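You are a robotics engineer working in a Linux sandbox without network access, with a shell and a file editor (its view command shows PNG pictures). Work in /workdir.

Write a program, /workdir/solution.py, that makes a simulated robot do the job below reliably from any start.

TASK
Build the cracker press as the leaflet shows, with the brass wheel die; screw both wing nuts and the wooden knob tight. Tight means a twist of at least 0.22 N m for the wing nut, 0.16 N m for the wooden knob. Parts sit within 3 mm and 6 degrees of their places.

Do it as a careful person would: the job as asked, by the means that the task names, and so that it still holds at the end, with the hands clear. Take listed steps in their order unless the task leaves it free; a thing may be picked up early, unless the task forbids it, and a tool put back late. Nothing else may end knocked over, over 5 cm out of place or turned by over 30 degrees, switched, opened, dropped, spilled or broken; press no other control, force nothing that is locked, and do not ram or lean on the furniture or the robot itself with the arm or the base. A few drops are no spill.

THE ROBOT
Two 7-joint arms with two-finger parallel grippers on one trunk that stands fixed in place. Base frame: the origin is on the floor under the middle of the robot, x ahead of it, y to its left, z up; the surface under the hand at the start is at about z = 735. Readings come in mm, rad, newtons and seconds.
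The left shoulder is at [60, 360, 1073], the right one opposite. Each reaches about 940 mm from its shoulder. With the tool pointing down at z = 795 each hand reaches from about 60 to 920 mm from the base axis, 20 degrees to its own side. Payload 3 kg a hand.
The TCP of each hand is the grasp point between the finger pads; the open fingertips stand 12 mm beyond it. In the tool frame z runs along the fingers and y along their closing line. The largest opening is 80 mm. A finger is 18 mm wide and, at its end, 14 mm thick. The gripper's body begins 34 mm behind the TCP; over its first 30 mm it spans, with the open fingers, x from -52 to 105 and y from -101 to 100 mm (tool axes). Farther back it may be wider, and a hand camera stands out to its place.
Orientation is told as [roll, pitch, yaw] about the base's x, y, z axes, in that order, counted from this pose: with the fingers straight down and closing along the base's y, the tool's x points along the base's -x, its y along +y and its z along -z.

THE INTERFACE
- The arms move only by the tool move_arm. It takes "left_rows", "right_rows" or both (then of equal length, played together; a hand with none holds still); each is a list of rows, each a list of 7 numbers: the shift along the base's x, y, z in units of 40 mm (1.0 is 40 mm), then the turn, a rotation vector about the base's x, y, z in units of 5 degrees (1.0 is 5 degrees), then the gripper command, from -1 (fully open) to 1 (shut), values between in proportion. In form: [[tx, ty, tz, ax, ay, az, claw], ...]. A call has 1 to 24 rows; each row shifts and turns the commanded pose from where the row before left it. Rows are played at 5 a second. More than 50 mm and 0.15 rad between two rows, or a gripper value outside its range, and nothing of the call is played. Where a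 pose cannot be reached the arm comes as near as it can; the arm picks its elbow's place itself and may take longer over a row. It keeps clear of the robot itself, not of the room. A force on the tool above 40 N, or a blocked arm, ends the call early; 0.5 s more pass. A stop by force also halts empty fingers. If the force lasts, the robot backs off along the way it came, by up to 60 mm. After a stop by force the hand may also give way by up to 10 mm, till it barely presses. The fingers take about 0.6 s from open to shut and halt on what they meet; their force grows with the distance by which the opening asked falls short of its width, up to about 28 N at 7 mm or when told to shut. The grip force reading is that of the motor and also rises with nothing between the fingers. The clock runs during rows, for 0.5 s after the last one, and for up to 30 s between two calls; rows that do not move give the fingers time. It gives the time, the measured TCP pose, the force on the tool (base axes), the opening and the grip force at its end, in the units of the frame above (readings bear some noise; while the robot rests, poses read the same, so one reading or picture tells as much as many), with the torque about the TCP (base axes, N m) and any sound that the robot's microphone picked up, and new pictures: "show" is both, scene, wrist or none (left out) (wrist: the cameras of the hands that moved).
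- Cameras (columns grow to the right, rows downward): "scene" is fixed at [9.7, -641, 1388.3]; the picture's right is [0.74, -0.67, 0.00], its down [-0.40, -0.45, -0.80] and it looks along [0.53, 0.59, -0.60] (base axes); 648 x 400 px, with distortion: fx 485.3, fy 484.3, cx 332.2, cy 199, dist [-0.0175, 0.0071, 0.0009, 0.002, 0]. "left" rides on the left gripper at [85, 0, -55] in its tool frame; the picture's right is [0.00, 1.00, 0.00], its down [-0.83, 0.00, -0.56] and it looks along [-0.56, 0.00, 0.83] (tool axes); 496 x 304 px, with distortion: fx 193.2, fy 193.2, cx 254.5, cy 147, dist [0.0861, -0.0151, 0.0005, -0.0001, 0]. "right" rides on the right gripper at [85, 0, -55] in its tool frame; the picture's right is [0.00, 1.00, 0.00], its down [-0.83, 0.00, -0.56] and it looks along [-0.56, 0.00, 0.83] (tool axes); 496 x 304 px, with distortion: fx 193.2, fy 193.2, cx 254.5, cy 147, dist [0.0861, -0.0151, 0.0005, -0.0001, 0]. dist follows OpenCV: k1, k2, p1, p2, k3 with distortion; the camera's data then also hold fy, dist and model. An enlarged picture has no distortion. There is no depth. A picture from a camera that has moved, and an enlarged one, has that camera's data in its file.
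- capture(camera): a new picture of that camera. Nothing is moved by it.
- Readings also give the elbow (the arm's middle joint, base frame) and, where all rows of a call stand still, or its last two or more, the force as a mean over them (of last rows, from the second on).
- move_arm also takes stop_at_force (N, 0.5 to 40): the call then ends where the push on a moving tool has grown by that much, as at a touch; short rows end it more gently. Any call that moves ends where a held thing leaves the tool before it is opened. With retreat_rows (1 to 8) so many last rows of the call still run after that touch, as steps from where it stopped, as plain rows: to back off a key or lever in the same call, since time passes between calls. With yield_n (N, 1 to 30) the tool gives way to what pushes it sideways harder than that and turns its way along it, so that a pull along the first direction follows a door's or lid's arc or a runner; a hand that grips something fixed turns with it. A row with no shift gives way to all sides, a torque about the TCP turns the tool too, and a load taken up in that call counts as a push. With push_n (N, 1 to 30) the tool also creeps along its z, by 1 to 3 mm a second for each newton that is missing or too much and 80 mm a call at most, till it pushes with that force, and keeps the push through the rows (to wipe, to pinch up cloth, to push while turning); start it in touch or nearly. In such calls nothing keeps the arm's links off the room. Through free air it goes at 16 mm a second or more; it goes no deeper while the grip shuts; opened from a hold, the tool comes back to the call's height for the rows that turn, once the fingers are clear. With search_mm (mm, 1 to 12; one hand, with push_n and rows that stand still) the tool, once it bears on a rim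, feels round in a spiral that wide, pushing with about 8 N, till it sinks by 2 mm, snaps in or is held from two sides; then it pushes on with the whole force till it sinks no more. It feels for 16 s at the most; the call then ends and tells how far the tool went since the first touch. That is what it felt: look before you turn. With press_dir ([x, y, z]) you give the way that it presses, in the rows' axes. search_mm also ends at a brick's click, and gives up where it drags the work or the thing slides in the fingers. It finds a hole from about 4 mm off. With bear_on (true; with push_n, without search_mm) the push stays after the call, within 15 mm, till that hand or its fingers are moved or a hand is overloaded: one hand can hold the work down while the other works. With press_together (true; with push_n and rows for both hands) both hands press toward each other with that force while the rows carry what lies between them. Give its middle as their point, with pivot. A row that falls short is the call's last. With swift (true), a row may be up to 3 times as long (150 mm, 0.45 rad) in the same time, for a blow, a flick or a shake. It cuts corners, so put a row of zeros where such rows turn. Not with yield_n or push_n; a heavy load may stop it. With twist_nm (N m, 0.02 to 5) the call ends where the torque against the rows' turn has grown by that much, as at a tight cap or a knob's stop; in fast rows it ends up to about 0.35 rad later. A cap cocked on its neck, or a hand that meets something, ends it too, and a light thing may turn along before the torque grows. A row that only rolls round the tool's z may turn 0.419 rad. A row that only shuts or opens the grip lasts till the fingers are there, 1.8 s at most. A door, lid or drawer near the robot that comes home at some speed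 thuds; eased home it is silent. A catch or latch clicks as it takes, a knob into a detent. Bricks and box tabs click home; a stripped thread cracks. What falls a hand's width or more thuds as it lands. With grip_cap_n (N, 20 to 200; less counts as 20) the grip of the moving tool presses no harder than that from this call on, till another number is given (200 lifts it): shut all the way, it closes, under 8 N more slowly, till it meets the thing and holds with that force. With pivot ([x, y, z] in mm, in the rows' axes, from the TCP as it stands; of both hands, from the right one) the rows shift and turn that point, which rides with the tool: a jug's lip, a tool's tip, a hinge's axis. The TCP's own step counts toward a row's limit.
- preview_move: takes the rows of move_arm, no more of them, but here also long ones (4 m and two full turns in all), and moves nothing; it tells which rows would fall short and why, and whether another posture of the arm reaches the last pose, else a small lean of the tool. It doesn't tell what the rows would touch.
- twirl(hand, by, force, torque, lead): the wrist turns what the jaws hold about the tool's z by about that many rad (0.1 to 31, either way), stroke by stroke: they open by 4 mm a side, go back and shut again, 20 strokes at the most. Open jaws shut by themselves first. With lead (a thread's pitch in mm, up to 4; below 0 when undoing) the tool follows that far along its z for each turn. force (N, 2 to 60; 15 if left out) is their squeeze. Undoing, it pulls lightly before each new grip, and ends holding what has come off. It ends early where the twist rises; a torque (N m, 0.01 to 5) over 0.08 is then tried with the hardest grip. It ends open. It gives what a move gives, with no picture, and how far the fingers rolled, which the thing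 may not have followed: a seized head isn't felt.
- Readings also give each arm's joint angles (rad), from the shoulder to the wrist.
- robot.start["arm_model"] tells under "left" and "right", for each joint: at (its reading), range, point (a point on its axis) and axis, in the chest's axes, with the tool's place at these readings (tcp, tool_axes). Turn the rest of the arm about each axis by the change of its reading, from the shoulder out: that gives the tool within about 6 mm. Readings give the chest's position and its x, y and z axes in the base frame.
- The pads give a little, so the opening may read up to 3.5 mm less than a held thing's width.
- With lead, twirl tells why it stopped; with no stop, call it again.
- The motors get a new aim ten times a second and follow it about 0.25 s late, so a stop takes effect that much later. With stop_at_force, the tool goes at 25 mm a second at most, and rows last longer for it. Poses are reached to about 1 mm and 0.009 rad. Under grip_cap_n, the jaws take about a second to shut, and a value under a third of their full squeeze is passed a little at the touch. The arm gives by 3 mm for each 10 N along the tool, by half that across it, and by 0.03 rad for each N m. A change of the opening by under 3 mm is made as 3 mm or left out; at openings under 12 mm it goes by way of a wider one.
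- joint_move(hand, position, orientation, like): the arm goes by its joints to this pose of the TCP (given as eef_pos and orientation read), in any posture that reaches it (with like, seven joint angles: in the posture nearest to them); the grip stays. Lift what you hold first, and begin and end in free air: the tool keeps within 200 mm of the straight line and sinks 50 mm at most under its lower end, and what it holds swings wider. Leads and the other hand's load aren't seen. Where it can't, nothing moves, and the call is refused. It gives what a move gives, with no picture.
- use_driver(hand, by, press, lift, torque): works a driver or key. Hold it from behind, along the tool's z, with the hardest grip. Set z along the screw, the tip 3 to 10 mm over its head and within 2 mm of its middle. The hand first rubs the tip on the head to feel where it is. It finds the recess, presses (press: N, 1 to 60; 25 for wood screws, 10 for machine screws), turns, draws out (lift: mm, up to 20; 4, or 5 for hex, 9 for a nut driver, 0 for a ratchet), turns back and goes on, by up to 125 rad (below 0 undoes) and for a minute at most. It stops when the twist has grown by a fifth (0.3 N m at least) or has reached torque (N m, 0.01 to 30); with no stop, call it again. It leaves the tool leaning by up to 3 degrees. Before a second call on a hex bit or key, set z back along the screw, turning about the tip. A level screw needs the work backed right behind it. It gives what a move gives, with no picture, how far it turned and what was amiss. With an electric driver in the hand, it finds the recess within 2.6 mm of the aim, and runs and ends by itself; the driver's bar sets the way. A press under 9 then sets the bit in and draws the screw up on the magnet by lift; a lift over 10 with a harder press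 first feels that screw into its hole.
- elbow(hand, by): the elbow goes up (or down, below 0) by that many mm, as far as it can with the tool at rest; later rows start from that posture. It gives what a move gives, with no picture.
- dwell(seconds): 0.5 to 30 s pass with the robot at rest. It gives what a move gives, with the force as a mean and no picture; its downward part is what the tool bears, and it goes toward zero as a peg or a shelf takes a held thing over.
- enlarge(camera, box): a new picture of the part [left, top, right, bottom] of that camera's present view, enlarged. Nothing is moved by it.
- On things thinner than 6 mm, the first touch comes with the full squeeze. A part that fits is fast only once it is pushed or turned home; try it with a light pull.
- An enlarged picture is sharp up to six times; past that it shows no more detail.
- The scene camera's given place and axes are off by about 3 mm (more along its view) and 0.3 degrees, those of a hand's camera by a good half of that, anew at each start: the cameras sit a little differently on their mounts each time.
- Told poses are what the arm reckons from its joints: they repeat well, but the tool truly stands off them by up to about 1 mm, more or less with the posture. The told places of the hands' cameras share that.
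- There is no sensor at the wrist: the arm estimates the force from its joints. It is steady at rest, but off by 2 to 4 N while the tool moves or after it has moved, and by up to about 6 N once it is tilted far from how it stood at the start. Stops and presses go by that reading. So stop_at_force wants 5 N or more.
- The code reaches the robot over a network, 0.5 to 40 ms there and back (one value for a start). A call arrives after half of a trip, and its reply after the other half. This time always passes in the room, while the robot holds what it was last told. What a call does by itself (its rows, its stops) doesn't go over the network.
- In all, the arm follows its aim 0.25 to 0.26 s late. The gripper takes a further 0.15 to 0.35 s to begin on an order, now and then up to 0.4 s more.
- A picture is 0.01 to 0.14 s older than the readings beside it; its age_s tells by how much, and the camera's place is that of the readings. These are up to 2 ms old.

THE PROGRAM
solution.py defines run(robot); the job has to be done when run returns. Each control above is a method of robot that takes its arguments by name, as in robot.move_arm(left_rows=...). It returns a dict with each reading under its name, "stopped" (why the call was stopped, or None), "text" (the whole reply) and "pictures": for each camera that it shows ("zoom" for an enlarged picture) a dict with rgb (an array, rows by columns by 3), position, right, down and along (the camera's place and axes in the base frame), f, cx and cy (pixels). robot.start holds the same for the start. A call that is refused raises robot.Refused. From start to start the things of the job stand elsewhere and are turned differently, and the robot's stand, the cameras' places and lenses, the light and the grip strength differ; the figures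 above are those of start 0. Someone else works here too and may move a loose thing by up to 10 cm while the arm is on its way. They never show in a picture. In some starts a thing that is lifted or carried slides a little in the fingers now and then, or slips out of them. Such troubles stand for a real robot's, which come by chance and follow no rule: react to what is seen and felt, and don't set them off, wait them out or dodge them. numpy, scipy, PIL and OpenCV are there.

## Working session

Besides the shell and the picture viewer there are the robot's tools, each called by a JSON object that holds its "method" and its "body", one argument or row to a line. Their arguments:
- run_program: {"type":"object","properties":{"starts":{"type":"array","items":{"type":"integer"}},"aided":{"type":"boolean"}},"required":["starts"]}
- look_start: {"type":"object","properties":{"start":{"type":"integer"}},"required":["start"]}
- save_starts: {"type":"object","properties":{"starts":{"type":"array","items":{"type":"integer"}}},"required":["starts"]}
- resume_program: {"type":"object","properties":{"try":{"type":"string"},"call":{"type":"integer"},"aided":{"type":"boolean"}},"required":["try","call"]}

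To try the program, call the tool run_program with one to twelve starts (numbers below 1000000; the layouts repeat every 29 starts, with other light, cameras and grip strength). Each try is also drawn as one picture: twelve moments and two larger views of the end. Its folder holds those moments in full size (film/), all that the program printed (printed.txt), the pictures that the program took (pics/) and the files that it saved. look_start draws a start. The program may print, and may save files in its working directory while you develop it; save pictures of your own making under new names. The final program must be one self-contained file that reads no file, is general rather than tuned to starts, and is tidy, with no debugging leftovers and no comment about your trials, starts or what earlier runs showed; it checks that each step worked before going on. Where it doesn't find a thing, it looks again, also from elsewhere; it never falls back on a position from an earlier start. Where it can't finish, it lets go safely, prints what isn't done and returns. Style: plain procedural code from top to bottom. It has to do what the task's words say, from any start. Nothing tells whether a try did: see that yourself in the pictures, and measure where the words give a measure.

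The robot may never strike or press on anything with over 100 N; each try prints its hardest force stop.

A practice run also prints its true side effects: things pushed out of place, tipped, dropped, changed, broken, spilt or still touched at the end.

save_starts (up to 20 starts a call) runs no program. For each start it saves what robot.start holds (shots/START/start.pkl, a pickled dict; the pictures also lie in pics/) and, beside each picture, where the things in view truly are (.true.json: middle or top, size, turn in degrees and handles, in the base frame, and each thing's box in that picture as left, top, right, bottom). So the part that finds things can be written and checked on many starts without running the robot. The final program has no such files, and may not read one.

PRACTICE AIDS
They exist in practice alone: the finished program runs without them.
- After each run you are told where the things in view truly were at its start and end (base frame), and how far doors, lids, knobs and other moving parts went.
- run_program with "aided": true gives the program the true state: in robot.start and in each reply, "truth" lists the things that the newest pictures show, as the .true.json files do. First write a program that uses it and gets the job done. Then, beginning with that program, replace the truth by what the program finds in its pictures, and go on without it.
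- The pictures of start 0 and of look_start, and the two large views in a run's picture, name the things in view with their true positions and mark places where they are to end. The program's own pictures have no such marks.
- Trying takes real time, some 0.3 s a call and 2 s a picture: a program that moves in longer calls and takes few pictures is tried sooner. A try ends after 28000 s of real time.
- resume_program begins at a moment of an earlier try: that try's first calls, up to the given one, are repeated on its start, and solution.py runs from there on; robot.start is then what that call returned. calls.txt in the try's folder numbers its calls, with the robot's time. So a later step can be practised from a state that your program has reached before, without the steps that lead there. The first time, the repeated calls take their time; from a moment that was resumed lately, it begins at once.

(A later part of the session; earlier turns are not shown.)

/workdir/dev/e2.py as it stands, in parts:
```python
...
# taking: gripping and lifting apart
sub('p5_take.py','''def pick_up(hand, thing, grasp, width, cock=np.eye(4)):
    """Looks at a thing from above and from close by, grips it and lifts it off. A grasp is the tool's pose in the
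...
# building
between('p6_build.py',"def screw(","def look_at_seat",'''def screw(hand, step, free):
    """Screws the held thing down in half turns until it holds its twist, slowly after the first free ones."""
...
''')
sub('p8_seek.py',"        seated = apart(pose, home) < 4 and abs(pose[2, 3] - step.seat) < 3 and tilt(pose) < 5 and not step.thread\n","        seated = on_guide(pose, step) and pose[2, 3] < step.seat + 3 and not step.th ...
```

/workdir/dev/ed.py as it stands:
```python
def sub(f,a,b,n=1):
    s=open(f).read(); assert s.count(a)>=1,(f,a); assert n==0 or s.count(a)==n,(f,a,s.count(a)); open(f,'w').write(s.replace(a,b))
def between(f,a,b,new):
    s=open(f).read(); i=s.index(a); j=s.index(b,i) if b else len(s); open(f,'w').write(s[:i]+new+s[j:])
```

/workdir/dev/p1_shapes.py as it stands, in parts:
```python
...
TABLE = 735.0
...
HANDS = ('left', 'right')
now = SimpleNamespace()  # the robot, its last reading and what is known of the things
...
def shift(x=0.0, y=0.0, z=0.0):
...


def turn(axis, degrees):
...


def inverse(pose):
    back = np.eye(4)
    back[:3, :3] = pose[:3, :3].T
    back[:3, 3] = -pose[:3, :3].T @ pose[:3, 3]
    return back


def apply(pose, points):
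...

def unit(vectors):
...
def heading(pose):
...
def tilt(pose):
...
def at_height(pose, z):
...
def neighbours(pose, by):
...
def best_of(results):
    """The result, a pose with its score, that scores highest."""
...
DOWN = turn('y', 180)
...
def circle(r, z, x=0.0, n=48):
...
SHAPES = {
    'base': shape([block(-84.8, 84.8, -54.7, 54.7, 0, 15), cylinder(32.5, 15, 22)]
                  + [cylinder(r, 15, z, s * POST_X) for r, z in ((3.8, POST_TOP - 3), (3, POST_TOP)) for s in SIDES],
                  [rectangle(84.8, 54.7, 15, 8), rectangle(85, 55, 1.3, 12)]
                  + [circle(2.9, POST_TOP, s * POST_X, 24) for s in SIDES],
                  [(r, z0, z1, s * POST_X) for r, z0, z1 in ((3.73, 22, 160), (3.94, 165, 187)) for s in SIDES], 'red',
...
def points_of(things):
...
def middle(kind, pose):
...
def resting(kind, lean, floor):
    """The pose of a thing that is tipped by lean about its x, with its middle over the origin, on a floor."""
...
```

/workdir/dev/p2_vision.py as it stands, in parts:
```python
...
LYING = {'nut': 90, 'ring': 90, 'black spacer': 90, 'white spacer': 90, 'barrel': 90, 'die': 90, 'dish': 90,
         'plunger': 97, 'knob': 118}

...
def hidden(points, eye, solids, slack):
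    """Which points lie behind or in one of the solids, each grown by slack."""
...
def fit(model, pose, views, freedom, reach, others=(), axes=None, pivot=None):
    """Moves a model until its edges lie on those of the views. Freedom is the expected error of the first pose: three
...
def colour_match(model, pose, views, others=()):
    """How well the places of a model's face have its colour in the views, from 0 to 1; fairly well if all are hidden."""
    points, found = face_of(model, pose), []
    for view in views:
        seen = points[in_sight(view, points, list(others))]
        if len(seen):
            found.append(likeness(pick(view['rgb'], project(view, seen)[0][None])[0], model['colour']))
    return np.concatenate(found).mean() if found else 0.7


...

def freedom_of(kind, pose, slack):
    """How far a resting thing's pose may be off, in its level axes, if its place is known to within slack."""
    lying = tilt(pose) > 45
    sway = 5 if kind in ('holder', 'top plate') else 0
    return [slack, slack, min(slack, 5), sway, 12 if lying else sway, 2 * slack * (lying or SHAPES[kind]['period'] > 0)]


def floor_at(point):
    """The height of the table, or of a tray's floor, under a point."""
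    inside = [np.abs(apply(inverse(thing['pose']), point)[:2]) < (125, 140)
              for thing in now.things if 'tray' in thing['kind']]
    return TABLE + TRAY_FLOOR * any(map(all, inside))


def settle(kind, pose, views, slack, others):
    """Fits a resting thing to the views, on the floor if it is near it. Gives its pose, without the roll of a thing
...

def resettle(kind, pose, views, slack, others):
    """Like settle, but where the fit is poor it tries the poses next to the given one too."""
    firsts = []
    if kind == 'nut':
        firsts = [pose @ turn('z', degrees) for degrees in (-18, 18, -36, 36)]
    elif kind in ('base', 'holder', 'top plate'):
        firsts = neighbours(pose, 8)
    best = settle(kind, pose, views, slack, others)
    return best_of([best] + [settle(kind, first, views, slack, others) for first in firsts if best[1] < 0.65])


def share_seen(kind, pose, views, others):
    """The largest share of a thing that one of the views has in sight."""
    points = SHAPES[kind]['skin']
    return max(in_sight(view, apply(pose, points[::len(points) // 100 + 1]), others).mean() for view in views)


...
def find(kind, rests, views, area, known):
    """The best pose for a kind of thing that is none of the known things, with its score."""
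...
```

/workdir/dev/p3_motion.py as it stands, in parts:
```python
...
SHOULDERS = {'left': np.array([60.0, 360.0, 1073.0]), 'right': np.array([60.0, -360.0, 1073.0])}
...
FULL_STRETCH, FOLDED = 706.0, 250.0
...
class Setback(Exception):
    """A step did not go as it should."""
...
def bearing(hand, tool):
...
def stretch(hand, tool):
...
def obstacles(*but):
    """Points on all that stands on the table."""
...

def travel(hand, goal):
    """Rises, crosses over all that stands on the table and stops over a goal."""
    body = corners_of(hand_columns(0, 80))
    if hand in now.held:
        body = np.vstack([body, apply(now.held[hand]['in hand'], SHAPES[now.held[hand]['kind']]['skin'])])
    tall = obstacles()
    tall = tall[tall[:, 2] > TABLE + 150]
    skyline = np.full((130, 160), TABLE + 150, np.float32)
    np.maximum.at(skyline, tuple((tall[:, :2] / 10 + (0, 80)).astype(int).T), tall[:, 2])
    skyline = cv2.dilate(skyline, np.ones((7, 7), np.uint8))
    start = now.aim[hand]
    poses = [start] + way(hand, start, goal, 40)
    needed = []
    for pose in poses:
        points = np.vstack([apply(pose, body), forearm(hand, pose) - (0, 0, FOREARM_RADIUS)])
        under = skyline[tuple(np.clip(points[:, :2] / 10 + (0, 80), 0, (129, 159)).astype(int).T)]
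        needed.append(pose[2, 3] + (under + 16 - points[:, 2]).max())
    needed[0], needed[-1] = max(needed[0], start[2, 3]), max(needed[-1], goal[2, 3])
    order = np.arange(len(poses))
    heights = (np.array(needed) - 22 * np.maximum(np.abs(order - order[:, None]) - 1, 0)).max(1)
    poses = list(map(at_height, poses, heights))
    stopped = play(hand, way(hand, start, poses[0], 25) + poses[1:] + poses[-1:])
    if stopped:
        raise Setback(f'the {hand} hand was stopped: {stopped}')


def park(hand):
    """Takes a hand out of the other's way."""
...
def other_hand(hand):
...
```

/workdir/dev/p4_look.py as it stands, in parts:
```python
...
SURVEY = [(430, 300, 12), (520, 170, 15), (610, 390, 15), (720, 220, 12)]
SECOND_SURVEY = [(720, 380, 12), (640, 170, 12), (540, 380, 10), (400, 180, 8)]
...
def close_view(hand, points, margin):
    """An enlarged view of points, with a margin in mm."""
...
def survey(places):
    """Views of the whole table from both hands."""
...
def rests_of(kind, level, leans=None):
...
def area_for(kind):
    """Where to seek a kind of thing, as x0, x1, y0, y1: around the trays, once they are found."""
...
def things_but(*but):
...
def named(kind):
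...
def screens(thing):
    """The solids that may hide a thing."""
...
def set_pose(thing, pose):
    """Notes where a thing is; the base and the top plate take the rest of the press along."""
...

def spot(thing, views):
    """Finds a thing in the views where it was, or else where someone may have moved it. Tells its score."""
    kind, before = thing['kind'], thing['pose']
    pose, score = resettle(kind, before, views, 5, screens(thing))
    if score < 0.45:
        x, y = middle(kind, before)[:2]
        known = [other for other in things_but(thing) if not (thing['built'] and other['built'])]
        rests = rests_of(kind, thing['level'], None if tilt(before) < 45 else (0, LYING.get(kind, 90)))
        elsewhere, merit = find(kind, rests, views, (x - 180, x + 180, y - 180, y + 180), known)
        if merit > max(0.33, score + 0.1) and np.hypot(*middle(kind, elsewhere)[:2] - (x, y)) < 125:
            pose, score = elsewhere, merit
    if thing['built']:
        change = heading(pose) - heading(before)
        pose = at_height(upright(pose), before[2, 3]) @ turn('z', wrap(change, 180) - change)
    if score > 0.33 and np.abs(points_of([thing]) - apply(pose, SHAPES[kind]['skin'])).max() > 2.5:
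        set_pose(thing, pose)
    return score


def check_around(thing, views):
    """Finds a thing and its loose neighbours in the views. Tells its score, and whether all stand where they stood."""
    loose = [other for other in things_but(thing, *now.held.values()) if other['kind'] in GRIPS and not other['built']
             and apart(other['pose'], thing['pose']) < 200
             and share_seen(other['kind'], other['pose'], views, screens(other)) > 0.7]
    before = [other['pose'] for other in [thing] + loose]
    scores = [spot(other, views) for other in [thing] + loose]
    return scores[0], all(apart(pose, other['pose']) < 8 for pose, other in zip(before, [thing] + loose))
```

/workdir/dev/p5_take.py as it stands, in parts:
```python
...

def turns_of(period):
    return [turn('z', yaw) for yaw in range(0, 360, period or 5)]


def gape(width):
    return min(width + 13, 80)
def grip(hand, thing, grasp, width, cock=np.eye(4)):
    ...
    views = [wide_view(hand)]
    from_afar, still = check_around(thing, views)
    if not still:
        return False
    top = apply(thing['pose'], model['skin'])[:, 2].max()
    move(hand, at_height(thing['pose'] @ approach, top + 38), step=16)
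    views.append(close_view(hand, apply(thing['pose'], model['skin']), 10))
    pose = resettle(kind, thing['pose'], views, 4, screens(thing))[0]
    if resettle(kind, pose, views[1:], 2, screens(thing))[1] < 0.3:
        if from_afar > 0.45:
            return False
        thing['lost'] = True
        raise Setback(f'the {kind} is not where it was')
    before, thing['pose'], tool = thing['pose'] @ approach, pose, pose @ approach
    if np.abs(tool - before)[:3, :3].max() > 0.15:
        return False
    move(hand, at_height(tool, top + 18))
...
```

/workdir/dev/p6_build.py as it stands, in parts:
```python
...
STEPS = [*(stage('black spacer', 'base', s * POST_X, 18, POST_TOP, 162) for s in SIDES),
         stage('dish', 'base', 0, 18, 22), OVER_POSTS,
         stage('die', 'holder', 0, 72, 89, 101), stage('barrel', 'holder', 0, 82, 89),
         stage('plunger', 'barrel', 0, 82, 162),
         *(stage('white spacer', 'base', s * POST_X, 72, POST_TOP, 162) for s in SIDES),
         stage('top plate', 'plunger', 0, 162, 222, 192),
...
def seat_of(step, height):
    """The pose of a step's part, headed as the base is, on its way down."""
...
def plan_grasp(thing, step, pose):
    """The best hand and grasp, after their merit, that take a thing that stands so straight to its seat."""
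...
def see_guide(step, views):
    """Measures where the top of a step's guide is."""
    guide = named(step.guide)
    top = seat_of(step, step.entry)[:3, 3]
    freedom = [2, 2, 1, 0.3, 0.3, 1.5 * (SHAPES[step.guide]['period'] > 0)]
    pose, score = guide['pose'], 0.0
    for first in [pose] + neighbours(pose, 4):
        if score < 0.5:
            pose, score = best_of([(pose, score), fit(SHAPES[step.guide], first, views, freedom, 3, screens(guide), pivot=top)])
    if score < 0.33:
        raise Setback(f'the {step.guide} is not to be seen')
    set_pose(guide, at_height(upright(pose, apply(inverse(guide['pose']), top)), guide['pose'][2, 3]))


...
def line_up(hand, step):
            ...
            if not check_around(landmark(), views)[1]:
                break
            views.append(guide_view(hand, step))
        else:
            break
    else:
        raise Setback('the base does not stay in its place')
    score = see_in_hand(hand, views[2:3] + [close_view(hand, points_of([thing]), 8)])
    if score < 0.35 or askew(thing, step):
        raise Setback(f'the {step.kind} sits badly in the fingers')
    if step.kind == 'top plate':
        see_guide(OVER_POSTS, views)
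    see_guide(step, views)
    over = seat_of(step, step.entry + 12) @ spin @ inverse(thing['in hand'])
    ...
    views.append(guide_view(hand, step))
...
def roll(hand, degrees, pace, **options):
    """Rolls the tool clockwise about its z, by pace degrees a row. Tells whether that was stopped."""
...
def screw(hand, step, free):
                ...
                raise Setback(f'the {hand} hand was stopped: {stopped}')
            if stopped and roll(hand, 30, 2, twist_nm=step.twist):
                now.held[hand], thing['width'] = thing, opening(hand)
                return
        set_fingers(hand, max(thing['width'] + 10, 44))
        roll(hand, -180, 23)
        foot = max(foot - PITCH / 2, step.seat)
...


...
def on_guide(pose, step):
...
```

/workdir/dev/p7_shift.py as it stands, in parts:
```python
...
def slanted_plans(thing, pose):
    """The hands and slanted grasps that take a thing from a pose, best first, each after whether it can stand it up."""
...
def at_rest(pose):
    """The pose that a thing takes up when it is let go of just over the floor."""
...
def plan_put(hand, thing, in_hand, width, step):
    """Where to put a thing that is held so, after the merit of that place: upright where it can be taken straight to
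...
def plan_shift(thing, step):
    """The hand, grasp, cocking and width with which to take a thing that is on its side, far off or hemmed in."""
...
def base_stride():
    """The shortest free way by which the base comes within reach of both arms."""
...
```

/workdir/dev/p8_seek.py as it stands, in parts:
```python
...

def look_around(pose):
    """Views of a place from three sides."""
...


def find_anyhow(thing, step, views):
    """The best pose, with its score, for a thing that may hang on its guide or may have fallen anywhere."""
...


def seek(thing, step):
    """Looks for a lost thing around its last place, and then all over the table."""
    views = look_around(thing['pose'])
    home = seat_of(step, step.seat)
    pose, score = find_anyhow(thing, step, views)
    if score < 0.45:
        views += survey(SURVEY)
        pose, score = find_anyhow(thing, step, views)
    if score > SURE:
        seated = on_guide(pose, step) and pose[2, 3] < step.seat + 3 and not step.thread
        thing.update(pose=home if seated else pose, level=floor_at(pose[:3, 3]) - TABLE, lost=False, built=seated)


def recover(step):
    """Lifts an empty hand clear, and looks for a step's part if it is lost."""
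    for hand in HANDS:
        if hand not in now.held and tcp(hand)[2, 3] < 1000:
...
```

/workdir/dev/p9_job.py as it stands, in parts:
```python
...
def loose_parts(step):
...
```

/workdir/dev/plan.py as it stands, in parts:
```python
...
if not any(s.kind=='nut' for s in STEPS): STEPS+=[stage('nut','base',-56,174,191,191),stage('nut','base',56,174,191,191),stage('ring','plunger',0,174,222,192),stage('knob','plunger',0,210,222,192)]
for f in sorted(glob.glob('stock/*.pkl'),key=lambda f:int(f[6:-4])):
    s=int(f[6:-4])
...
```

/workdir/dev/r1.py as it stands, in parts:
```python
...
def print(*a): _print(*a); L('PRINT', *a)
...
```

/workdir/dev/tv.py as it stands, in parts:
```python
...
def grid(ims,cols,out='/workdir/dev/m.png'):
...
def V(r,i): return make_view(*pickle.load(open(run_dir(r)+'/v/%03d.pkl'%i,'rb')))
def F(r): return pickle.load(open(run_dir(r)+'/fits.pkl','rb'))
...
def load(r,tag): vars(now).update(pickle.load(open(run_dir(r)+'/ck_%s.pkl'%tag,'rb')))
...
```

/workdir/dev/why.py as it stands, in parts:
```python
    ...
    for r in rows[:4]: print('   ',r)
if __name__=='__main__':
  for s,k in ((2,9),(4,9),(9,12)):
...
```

View /workdir/dev/m.png

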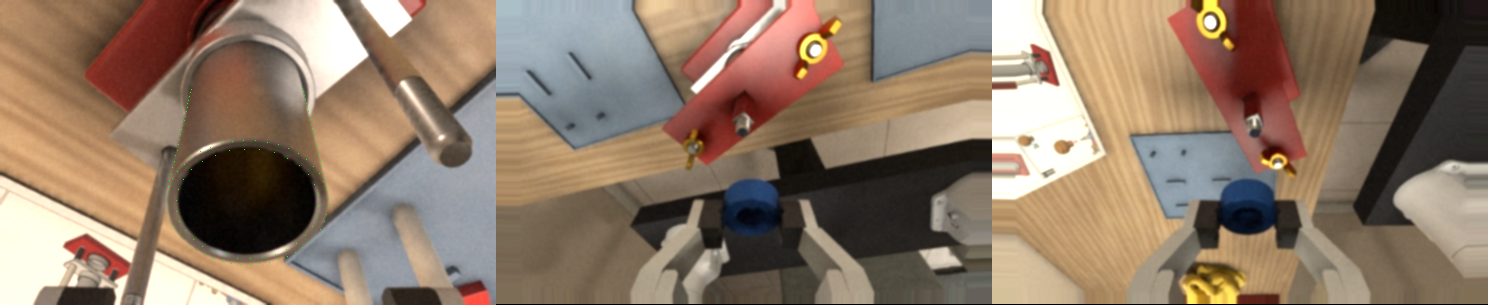

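```bash
cd /workdir/dev && cat > e.py <<'E'
from ed import *
sub('p2_vision.py',"'plunger': 97, 'knob': 118}","'plunger': 97, 'knob': 62}")
sub('p2_vision.py','''    """How well the places of a model's face have its colour in the views, from 0 to 1; fairly well if all are hidden."""''','''    """How well the places of a model's face have its colour in the views, from 0 to 1; fairly well if all are hidden.
    Steel may mirror any colour."""''')
sub('p2_vision.py',"    return np.concatenate(found).mean() if found else 0.7\n","    return max(np.concatenate(found).mean(), 0.4 * (model['colour'] == 'steel')) if found else 0.7\n")
between('p2_vision.py',"def freedom_of","def floor_at",'''def freedom_of(kind, pose, slack):
    """How far a resting thing's pose may be off, in its level axes, if its place is known to within slack."""
    if kind == 'top plate' and pose[2, 3] > TABLE + 150:
        return [slack, slack, 0.5, 0, 0, slack]
    lying = tilt(pose) > 45
    sway = 5 if kind in ('holder', 'top plate') else 0
    return [slack, slack, min(slack, 5), sway, 12 if lying else sway, 2 * slack * (lying or SHAPES[kind]['period'] > 0)]


''')
between('p2_vision.py',"def resettle","def share_seen",'''def look_alikes(kind, pose):
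    """The poses of a thing that a fit is apt to mistake for this one."""
    if kind == 'nut':
        return [pose @ turn('z', degrees) for degrees in (-18, 18, -36, 36)]
    if kind == 'knob':
        head = apply(pose, (0, 0, 29))
        rests = [resting(kind, 0, floor_at(head))] + [spin @ resting(kind, LYING[kind], floor_at(head))
                                                      for spin in turns_of(36)]
        return [shift(*(head - apply(rest, (0, 0, 29)))[:2]) @ rest for rest in rests]
    return neighbours(pose, 8) if kind in ('base', 'holder', 'top plate') else []


def resettle(kind, pose, views, slack, others):
    """Like settle, but unless the fit is very good it tries the poses that look alike too."""
    best = settle(kind, pose, views, slack, others)
    firsts = look_alikes(kind, pose) if best[1] < 0.8 else []
    other = best_of([best] + [settle(kind, first, views, slack, others) for first in firsts])
    return other if other[1] > 1.05 * best[1] else best


''')
s=open('p5_take.py').read(); t='''def turns_of(period):
    return [turn('z', yaw) for yaw in range(0, 360, period or 5)]


'''
assert t in s; open('p5_take.py','w').write(s.replace(t,''))
sub('p1_shapes.py','def inverse(',t+'def inverse(')
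sub('p6_build.py','''    for first in [pose] + neighbours(pose, 4):
        if score < 0.5:
            pose, score = best_of([(pose, score), fit(SHAPES[step.guide], first, views, freedom, 3, screens(guide), pivot=top)])
''','''    for first in [pose] + neighbours(pose, 4) + neighbours(pose @ turn('z', 0), 8):
        if score < 0.5:
            other = fit(SHAPES[step.guide], first, views, freedom, 3, screens(guide), pivot=top)
            pose, score = best_of([(pose, score), other])
'''.replace("pose @ turn('z', 0)","pose"))
sub('p3_motion.py','''def travel(''','''def within_reach(hand, tool):
    """A pose, drawn toward the shoulder if the arm cannot reach it."""
    while stretch(hand, tool) > FULL_STRETCH:
        tool = shift(*4 * unit(SHOULDERS[hand][:2] - tool[:2, 3])) @ tool
    return tool


def travel(''')
sub('p3_motion.py',"    poses = list(map(at_height, poses, heights))\n","    poses = [within_reach(hand, at_height(pose, z)) for pose, z in zip(poses, heights)]\n")
E
python e.py; cat > t.py <<'E'
from tv import *
r='029_start7'; load(r,'12'); k=named('knob'); f=F(r)
for n,ids in ((436,[156]),(441,[156,157]),(441,[157]),(448,[163]),(453,[163,164])):
    t=time.time(); p,s=resettle('knob',f[n]['pose'],[V(r,i) for i in ids],5,screens(k)); print(ids,middle('knob',p),round(tilt(p)),round(heading(p)),'%.2f'%s,'was %.2f'%f[n]['score'],'%.1fs'%(time.time()-t))
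print(find('knob',rests_of('knob',3,(0,62,180)),[V(r,i) for i in (165,166,167)],area_for('knob'),things_but(k)))
for d in sorted(glob.glob('/workdir/runs/02[89]_*')):
    r=d.split('/')[-1]+'/'; r=r[:-1]
    if not glob.glob(d+'/ck_13.pkl'): continue
    run_dir=lambda r:d; import tv; tv.run_dir=run_dir
    load(r,'12'); f=F(r); out=[]; seen=set()
    for x in f:
        if x['kind']=='knob' and x['pose'][2,3]<760 and tuple(x['views']) not in seen and x['score']>.3:
            seen.add(tuple(x['views'])); p,s=resettle('knob',x['pose'],[V(r,i) for i in x['views']],5,x['others']); out.append('%d/%.2f'%(tilt(p),s))
    print(r,' '.join(out))
E
python t.py
```

```text
[156] [ 599.79 -441.27  759.88] 60 -60 0.82 was 0.76 0.4s
[156, 157] [ 599.46 -441.17  759.97] 60 -59 0.89 was 0.60 0.8s
[157] [ 599.42 -441.12  759.96] 60 -58 0.96 was 0.60 0.6s
[163] [585.26 -71.3  753.66] 63 -121 0.35 was 0.30 0.5s
[163, 164] [577.07 -68.98 753.96] 0 75 0.32 was 0.36 0.8s
(array([[  0.99,   0.08,  -0.15, 588.64],
       [ -0.17,   0.45,  -0.87, -33.47],
       [  0.  ,   0.89,   0.46, 751.08],
       [  0.  ,   0.  ,   0.  ,   1.  ]]), np.float64(0.4827716860148427))
028_start12 62/0.52 62/0.48 0/0.81 0/0.75 0/0.77 0/0.87 0/0.84 0/0.91
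028_start4 0/0.81 61/0.64 0/0.63 0/0.85 0/0.56 0/0.81 0/0.82 0/0.90
028_start5 0/0.94 0/0.71 0/0.79 0/0.84 0/0.92
028_start6 0/0.95 0/0.96 0/0.81 0/0.67 63/0.78 0/0.90 62/0.73 0/0.92 0/0.87 0/0.90
029_start10 0/0.81 0/0.92 62/0.59 62/0.79 62/0.85 0/0.83 0/0.80 0/0.84
029_start11 0/0.94 62/0.66 0/0.74 0/0.83 0/0.84 0/0.88
029_start13 0/0.94 0/0.79 0/0.95 0/0.85 0/0.85 0/0.93
029_start14 0/0.86 0/0.96 0/0.96 62/0.68 65/0.80 0/0.82 0/0.82 0/0.87
029_start2 0/0.81 0/0.94 0/0.76 0/0.87 0/0.84 0/0.88
029_start9 0/0.90 0/0.97 64/0.78 0/0.89 0/0.87 0/0.92
```

```bash
cd /workdir/dev && cat > sc.py <<'E'
from tv import *
import collections
S=collections.defaultdict(lambda:collections.defaultdict(dict))
for d in sorted(sum((glob.glob('/workdir/runs/%s*'%a) for a in sys.argv[1:]),[])):
    if not glob.glob(d+'/fits.pkl'): continue
    for x in pickle.load(open(d+'/fits.pkl','rb')):
        w='close' if x['reach']==2 and len(x['views'])==1 else 'hand' if x['freedom'][1]==.3 else 'guide' if x['freedom'][3]==.3 else 'seat' if x['freedom'][:3]==[2,2,.5] else None
        if w: k=(d,x['call']); S[w][x['kind']][k]=max(S[w][x['kind']].get(k,0),x['score'])
for w in S:
    print(w,'|'.join(' %s %s'%(k,' '.join('%d'%(100*v) for v in sorted(S[w][k].values())[:3]))+' m%d'%(100*np.median(list(S[w][k].values()))) for k in S[w]))
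E
python sc.py 028 029
```

```text
close  black spacer 68 77 79 m84| dish 71 78 80 m87| holder 5 80 81 m85| die 80 80 80 m81| barrel 60 60 61 m64| plunger 70 71 71 m79| white spacer 75 78 78 m86| top plate 89 90 93 m95| nut 0 0 0 m76| ring 72 75 75 m77| knob 35 58 77 m89
hand  black spacer 66 69 73 m90| dish 68 68 68 m76| holder 70 73 73 m81| die 72 73 82 m87| barrel 71 71 74 m76| plunger 66 70 70 m75| white spacer 58 68 69 m82| top plate 83 87 88 m90| nut 61 63 63 m75| ring 58 59 60 m61| knob 76 81 83 m85
guide  base 48 50 53 m71| holder 67 67 67 m75| barrel 51 52 56 m61| plunger 26 43 50 m62
seat  black spacer 85 86 87 m89| dish 87 89 90 m92| holder 71 72 73 m77| die 46 50 54 m59| barrel 72 74 74 m78| plunger 65 68 69 m71| white spacer 71 76 77 m86| top plate 84 88 91 m92| nut 25 43 73 m79| ring 79 80 82 m83| knob 84 85 86 m87
```

```bash
cd /workdir/runs && python - <<'E'
import glob,re
for d in sorted(glob.glob('02[89]_*')):
    out=[];n=0;mz=[]
    for l in open(d+'/log.txt'):
        if 'twist_nm' in l and ' mv ' in l:
            n+=1
            if 'STOP' in l: mz.append(re.search(r'Mz(\S+)',l)[1]+'@%d'%n)
        if 'checkpoint' in l:
            if n: out.append(' '.join(mz))
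            n=0;mz=[]
    print(d[4:],' | '.join(out))
E
```

```text
start12 -0.02@13 0.10@14 | -0.05@13 -0.06@14 | 0.32@13 0.41@14
start4 0.15@13 0.43@14 | 0.38@13 0.43@14 | -0.03@13 0.22@14
start5 -0.11@13 0.04@14 | -0.07@13 0.10@14 | 0.03@13 0.31@14
start6 0.12@13 0.17@14 | 0.23@13 0.62@14 | 0.63@13 0.51@14
start10 0.06@13 0.18@14 | 0.15@13 0.29@14 | 0.30@13 0.69@14
start11 -0.03@13 0.05@14 | -0.28@13 0.02@14 | 0.09@13 0.29@14
start13 -0.02@13 0.15@14 | 0.04@13 0.10@14 | 0.08@13 0.41@14
start14 -0.03@13 0.25@14 | 0.11@13 0.19@14 | 0.48@13 0.54@14
start2 -0.18@13 0.02@14 | -0.26@13 -0.31@14 | 0.06@13 0.24@14
start7 0.16@13 0.15@14 | 0.04@13 0.27@14
start8 
start9 0.36@13 0.52@14 | 0.14@13 0.48@14 | 0.50@13 0.63@14
```

```bash
cd /workdir/runs && python - <<'E'
import glob,re
for d in sorted(glob.glob('02[89]_*'))[:9]:
    L=[l for l in open(d+'/log.txt') if ' mv ' in l]; out=[]
    g=lambda l:float(re.search(r'Mz(\S+)',l)[1]); q=lambda l:int(re.search(r'q7 (\S+)',l)[1]); y=lambda l:float(re.search(r' y(\S+)',l)[1])
    for i,l in enumerate(L):
        if 'twist_nm' in l and 'STOP' in l and 'STOP' in L[i-1]:
            out.append('%s pre%.2f %.2f %.2f open%.2f d%.0f'%(l.split('mv ')[1][0],g(L[i-5]),g(L[i-1]),g(l),g(L[i+1]),y(l)-y(L[i-1])))
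    print(d[4:],' | '.join(out))
E
grep -A1 "twist_nm.*STOP" 029_start2/log.txt | cut -c1-330 | head -5; grep -i "torque\|twist" 029_start2/calls.txt | grep -i stop | head -2 | cut -c1-300
```

```text
start12 r pre-0.09 -0.02 0.10 open0.01 d-1 | r pre-0.08 -0.05 -0.06 open-0.01 d-2 | r pre0.06 0.32 0.41 open0.02 d-13
start4 r pre0.10 0.15 0.43 open0.05 d-11 | r pre-0.07 0.38 0.43 open0.13 d-5 | r pre0.15 -0.03 0.22 open0.03 d-3
start5 r pre-0.02 -0.11 0.04 open-0.08 d-2 | r pre-0.05 -0.07 0.10 open-0.12 d-10 | r pre-0.11 0.03 0.31 open-0.02 d-4
start6 r pre0.07 0.12 0.17 open0.05 d-4 | r pre-0.08 0.23 0.62 open0.18 d-13 | r pre0.04 0.63 0.51 open0.13 d-1
start10 r pre0.20 0.06 0.18 open0.20 d-2 | r pre0.19 0.15 0.29 open0.11 d-7 | r pre0.18 0.30 0.69 open0.13 d-5
start11 r pre-0.14 -0.03 0.05 open-0.01 d-1 | r pre-0.02 -0.28 0.02 open-0.10 d-2 | r pre-0.23 0.09 0.29 open-0.18 d-3
start13 r pre-0.06 -0.02 0.15 open-0.02 d-2 | r pre0.00 0.04 0.10 open0.10 d-3 | r pre-0.05 0.08 0.41 open0.08 d-18
start14 r pre-0.02 -0.03 0.25 open0.16 d-2 | r pre0.07 0.11 0.19 open-0.02 d-16 | r pre0.04 0.48 0.54 open0.11 d-2
start2 r pre-0.13 -0.18 0.02 open-0.06 d-4 | r pre-0.04 -0.26 -0.31 open-0.15 d-1 | r pre-0.11 0.06 0.24 open-0.13 d-6
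[395 609s]    mv r 24 (700.5 -61.5 926.0 y95.4 t0.2) w15.9 F [0.2 1.3 1.1] Mz-0.18 q7 -63 {'twist_nm': 0.5} STOP the torque grew by the amount asked; the commanded pose is now the mea 
[395 609s] 
[396 610s]    mv r 16 (700.8 -61.9 926.1 y91.6 t0.4) w16.1 F [-1.2  0.5 -0.5] Mz0.02 q7 -59 {'twist_nm': 0.5} STOP the torque grew by the amount asked; the commanded pose is now the mea 
[396 610s] 
--
```

```bash
cd /workdir/dev && cat > e.py <<'E'
from ed import *
between('p2_vision.py',"def look_alikes","def resettle",'''def look_alikes(kind, pose, views):
    """The poses of a thing that a fit is apt to mistake for this one. Those of the knob are told apart from nearby."""
    if kind == 'nut':
        return [pose @ turn('z', degrees) for degrees in (-18, 18, -36, 36)]
    if kind == 'knob' and np.linalg.norm(views[-1]['eye'] - pose[:3, 3]) < 190:
        head = apply(pose, (0, 0, 29))
        rests = [resting(kind, 0, floor_at(head))]
        rests += [spin @ resting(kind, LYING[kind], floor_at(head)) for spin in turns_of(36)]
        return [shift(*(head - apply(rest, (0, 0, 29)))[:2]) @ rest for rest in rests]
    return neighbours(pose, 8) if kind in ('base', 'holder', 'top plate') else []


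''')
sub('p2_vision.py',"look_alikes(kind, pose) if","look_alikes(kind, pose, views) if")
sub('p4_look.py','''def spot(thing, views):
    """Finds a thing in the views where it was, or else where someone may have moved it. Tells its score."""''','''def spot(thing, views, thorough):
    """Finds a thing in the views where it was, or else where someone may have moved it; a thorough search allows for
    its having toppled. Tells its score."""''')
sub('p4_look.py','''        rests = rests_of(kind, thing['level'], None if tilt(before) < 45 else (0, LYING.get(kind, 90)))
''','''        toppled = kind in LYING and (thorough or tilt(before) > 45)
        rests = rests_of(kind, thing['level'], (0, LYING[kind]) if toppled else None)
''')
sub('p4_look.py',"scores = [spot(other, views) for other in [thing] + loose]","scores = [spot(other, views, other is thing) for other in [thing] + loose]")
sub('p5_take.py',"screens(thing))[1] < 0.3:","screens(thing))[1] < 0.42:")
sub('p6_build.py',"if score < 0.35 or askew","if score < 0.4 or askew")
sub('p6_build.py','''            if stopped and roll(hand, 30, 2, twist_nm=step.twist):
''','''            if stopped and roll(hand, 30, 2, twist_nm=step.twist):
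                if count < free:
                    thing['lost'] = True
                    raise Setback(f'the {step.kind} jams before it is down')
''')
between('p8_seek.py',"def look_around","def find_anyhow",'''def look_around(pose, margin):
    """Views of a place, and of a margin around it, from three sides."""
    hand = min(HANDS, key=lambda hand: np.hypot(*(pose[:2, 3] - SHOULDERS[hand][:2])))
    park(other_hand(hand))
    now.claw[hand], views = -1.0, []
    for yaw in (-75, 0, 75):
        travel(hand, shift(*pose[:2, 3], 1020) @ turn('z', bearing(hand, pose) + yaw) @ shift(x=-40) @ turn('y', 15) @ DOWN)
        views.append(close_view(hand, pose[None, :3, 3], margin))
    return views


''')
between('p8_seek.py',"def seek","def recover",'''def seek(thing, step):
    """Looks for a lost thing around its last place, and then all over the table; takes a closer look if in doubt."""
    views = look_around(at_height(thing['pose'], TABLE), 300)
    for places in ((), SURVEY, SECOND_SURVEY):
        views = views[:3] + survey(places)
        pose, score = find_anyhow(thing, step, views)
        if 0 < score < 0.55:
            pose, score = find_anyhow(thing, step, look_around(pose, 60))
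        if score > 0.36:
            seated = on_guide(pose, step) and pose[2, 3] < step.seat + 3 and not step.thread
            thing.update(pose=seat_of(step, step.seat) if seated else pose, level=floor_at(pose[:3, 3]) - TABLE,
                         lost=False, built=seated)
            return


''')
E
python e.py; cat > mc.py <<'E'
from tv import *
import sys,collections,copy
rng=np.random.default_rng(int(sys.argv[1])); N=int(sys.argv[2]); only=sys.argv[3:]
def scenario():
    f=rng.choice(sorted(glob.glob('stock/*.pkl'))); now.things=pickle.load(open(f,'rb')); now.held={}; [t.setdefault('lost',False) for t in now.things]
    base=named('base'); set_pose(base,shift(*base_stride())@base['pose'])
    while True:
        k=rng.integers(14)
        if not only or STEPS[k].kind.split()[0] in only: break
    for step in STEPS[:k]:
        t=loose_parts(step)[0]; t['pose']=seat_of(step,step.seat); t['built']=True
    step=STEPS[k]; t=loose_parts(step)[0]; kind=t['kind']
    for o in loose_parts(step)[1:]: o['kind2']=o['kind']
    tree=cKDTree(obstacles(t)); mode=rng.choice(['near','press'],p=[.7,.3])
    for _ in range(200):
        c=(t['pose'][:2,3]+rng.normal(0,40,2)) if mode=='near' else base['pose'][:2,3]+rng.normal(0,70,2)
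        lean=LYING[kind] if kind in LYING and kind not in('die','dish') and rng.random()<(.3 if kind=='ring' else .6) else 0
        p=shift(*c)@turn('z',rng.uniform(0,360))@resting(kind,lean,floor_at((*c,0)))
        pts=apply(p,SHAPES[kind]['skin']); loc=apply(inverse(base['pose']),pts)
        if tree.query(pts)[0].min()>3.6 and not (np.abs(loc[:,:2])<(85,55)).all(1).any() and len({floor_at(q) for q in pts[::20]})==1: t['pose']=p; return f[6:-4],k,step,t,mode
    return scenario()
def solve(step,t):
    log=[]
    for n in range(5):
        if plan_grasp(t,step,t['pose'])[1]: return True,log
        try: hand,grasp,cock,width=plan_shift(t,step)
        except Setback: return False,log
        pose=plan_put(hand,t,inverse(grasp),width,step)[1]; t['pose']=at_rest(pose); log.append(round(tilt(pose)))
    return False,log
if __name__=='__main__':
  R=collections.defaultdict(list); bad=[]
  for n in range(N):
    s,k,step,t,mode=scenario(); st=copy.deepcopy(now.things); idx=[o is t for o in now.things].index(True); lying=tilt(t['pose'])>45
    ok,log=solve(step,t); R[step.kind,lying].append(ok)
    if not ok: bad.append((s,k,idx,st,mode,log))
  for k in sorted(R): print(k,'%d/%d'%(sum(R[k]),len(R[k])),end='; ')
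  pickle.dump(bad,open('bad%s.pkl'%sys.argv[1],'wb'))
E
(timeout 560 python mc.py 1 110 > o1.txt & timeout 560 python mc.py 2 110 > o2.txt; wait; cat o1.txt; echo; cat o2.txt)
```

```text
('barrel', np.False_) 7/7; ('barrel', np.True_) 0/2; ('black spacer', np.False_) 11/11; ('black spacer', np.True_) 4/4; ('die', np.False_) 2/2; ('dish', np.False_) 13/13; ('holder', np.False_) 4/4; ('knob', np.False_) 6/6; ('knob', np.True_) 4/4; ('nut', np.False_) 2/3; ('nut', np.True_) 10/13; ('plunger', np.False_) 7/7; ('plunger', np.True_) 2/3; ('ring', np.False_) 5/5; ('ring', np.True_) 2/3; ('top plate', np.False_) 4/6; ('white spacer', np.False_) 12/12; ('white spacer', np.True_) 3/5; 
('barrel', np.False_) 4/4; ('barrel', np.True_) 5/5; ('black spacer', np.False_) 10/10; ('black spacer', np.True_) 6/8; ('die', np.False_) 9/9; ('dish', np.False_) 9/10; ('holder', np.False_) 4/4; ('knob', np.False_) 3/3; ('knob', np.True_) 5/6; ('nut', np.False_) 5/7; ('nut', np.True_) 8/9; ('plunger', np.False_) 4/4; ('plunger', np.True_) 2/4; ('ring', np.False_) 4/4; ('ring', np.True_) 5/7; ('top plate', np.False_) 2/3; ('white spacer', np.False_) 9/9; ('white spacer', np.True_) 1/4; 
```

```bash
cd /workdir/dev && cat > bad.py <<'E'
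from tv import *
ims=[]
for f in sys.argv[1:]:
  for s,k,idx,st,mode,log in pickle.load(open(f,'rb')):
    now.things=st; now.held={}; t=st[idx]; c=middle(t['kind'],t['pose']); im=np.full((200,200,3),255,np.uint8)
    pts=obstacles(t); pts=pts[np.argsort(pts[:,2])]
    def px(p): return (int(100-(p[1]-c[1])*.75),int(100-(p[0]-c[0])*.75))
    for p in pts:
        h=np.clip((p[2]-741)/60,0,1); cv2.circle(im,px(p),1,(int(200*(1-h)),int(200*(1-h)),int(200+55*h) if p[2]<860 else 0),-1)
    for p in points_of([t]): cv2.circle(im,px(p),1,(255,0,0),-1)
    pl=slanted_plans(t,t['pose'])
    cv2.putText(im,'%s %s t%d'%(s,t['kind'][:7],tilt(t['pose'])),(2,12),0,.42,(0,110,0),1); cv2.putText(im,'%d,%d n%d/%d %s'%(*c[:2],sum(p[0] for p in pl),len(pl),log),(2,194),0,.42,(0,110,0),1); im[-1]=0; im[:,-1]=0
    ims.append(im)
grid(ims[:32],8)
E
python bad.py bad1.pkl bad2.pkl
```

```text
(no output)
```

View /workdir/dev/m.png

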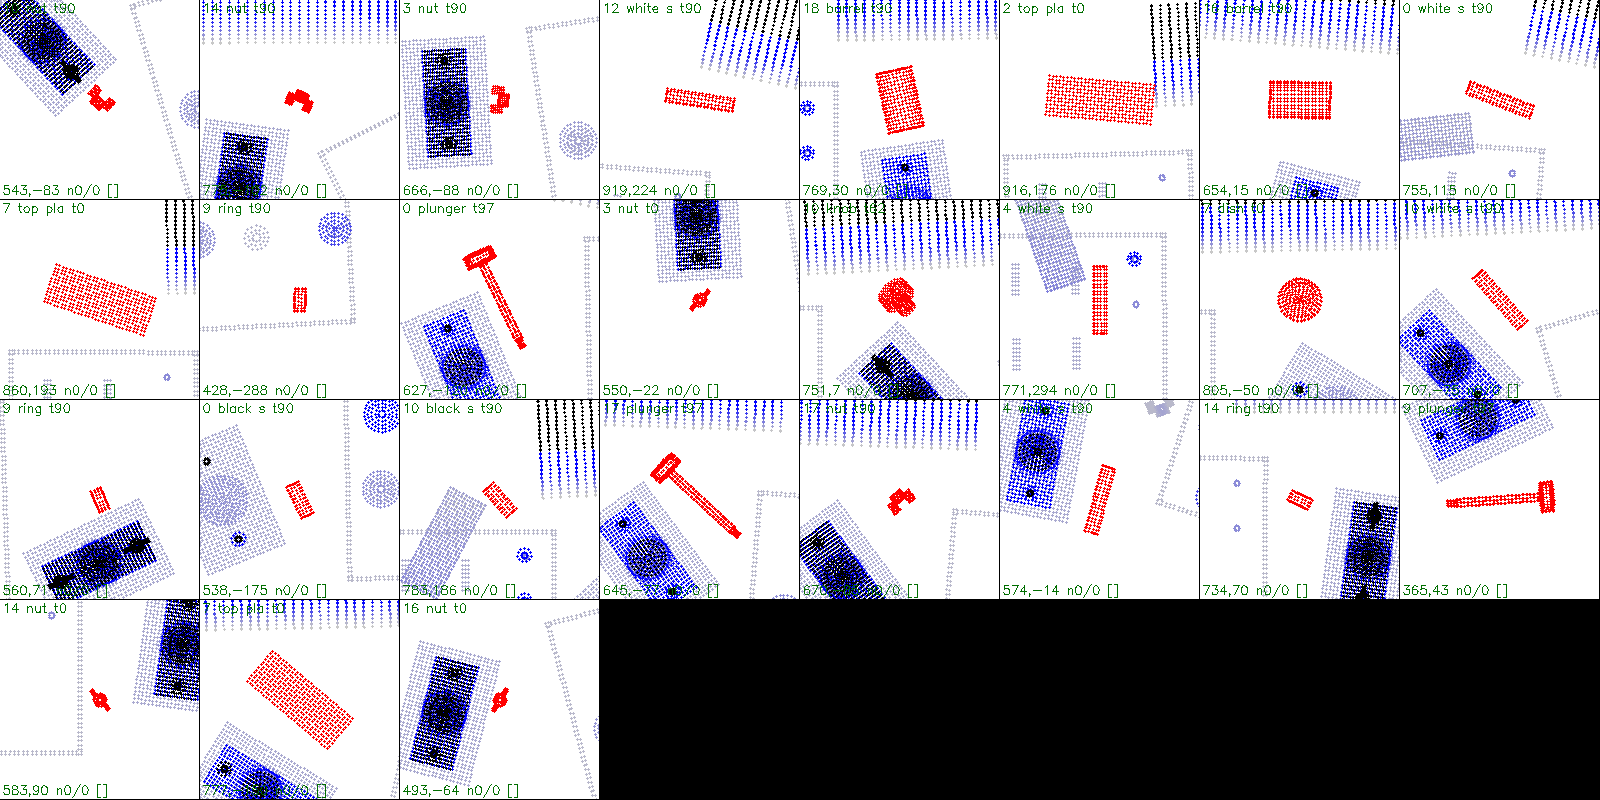

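```bash
cd /workdir; ls; ls dev; wc -l dev/p[1-9]_*.py; cat dev/build.sh
```

```text
dev
pics
runs
shots
solution.py
start0
ba.py
bad.py
bad1.pkl
bad2.pkl
build.sh
ctx.sh
e.py
e1.py
e2.py
e3.py
e4.py
e5.py
e6.py
e7.py
ed.py
hook.py
io0.py
lg.sh
lib0.py
list.py
list.txt
m.png
m2.png
mc.py
mont.py
mont0.png
mont12.png
mont18.png
mont6.png
o0.txt
o1.txt
o2.txt
p1_shapes.py
p2_vision.py
p3_motion.py
p4_look.py
p5_take.py
p6_build.py
p7_shift.py
p8_seek.py
p9_job.py
pl0.txt
pl1.txt
plan.py
r1.py
r2.py
sc.py
stock
stock.py
t.py
t2.py
tv.py
tv2.py
why.py
  269 dev/p1_shapes.py
  318 dev/p2_vision.py
  223 dev/p3_motion.py
  146 dev/p4_look.py
   98 dev/p5_take.py
  237 dev/p6_build.py
  185 dev/p7_shift.py
   50 dev/p8_seek.py
   83 dev/p9_job.py
 1609 total
#!/bin/sh
# build.sh [runner]  -> solution.py (with dev hook if a runner is given)
cd /workdir/dev
if [ -n "$1" ]; then cat p[1-9]_*.py hook.py $1 > ../solution.py; else cat p[1-9]_*.py > ../solution.py; fi
python -m pyflakes ../solution.py 2>/dev/null; python -c "import ast;ast.parse(open('/workdir/solution.py').read())"
```

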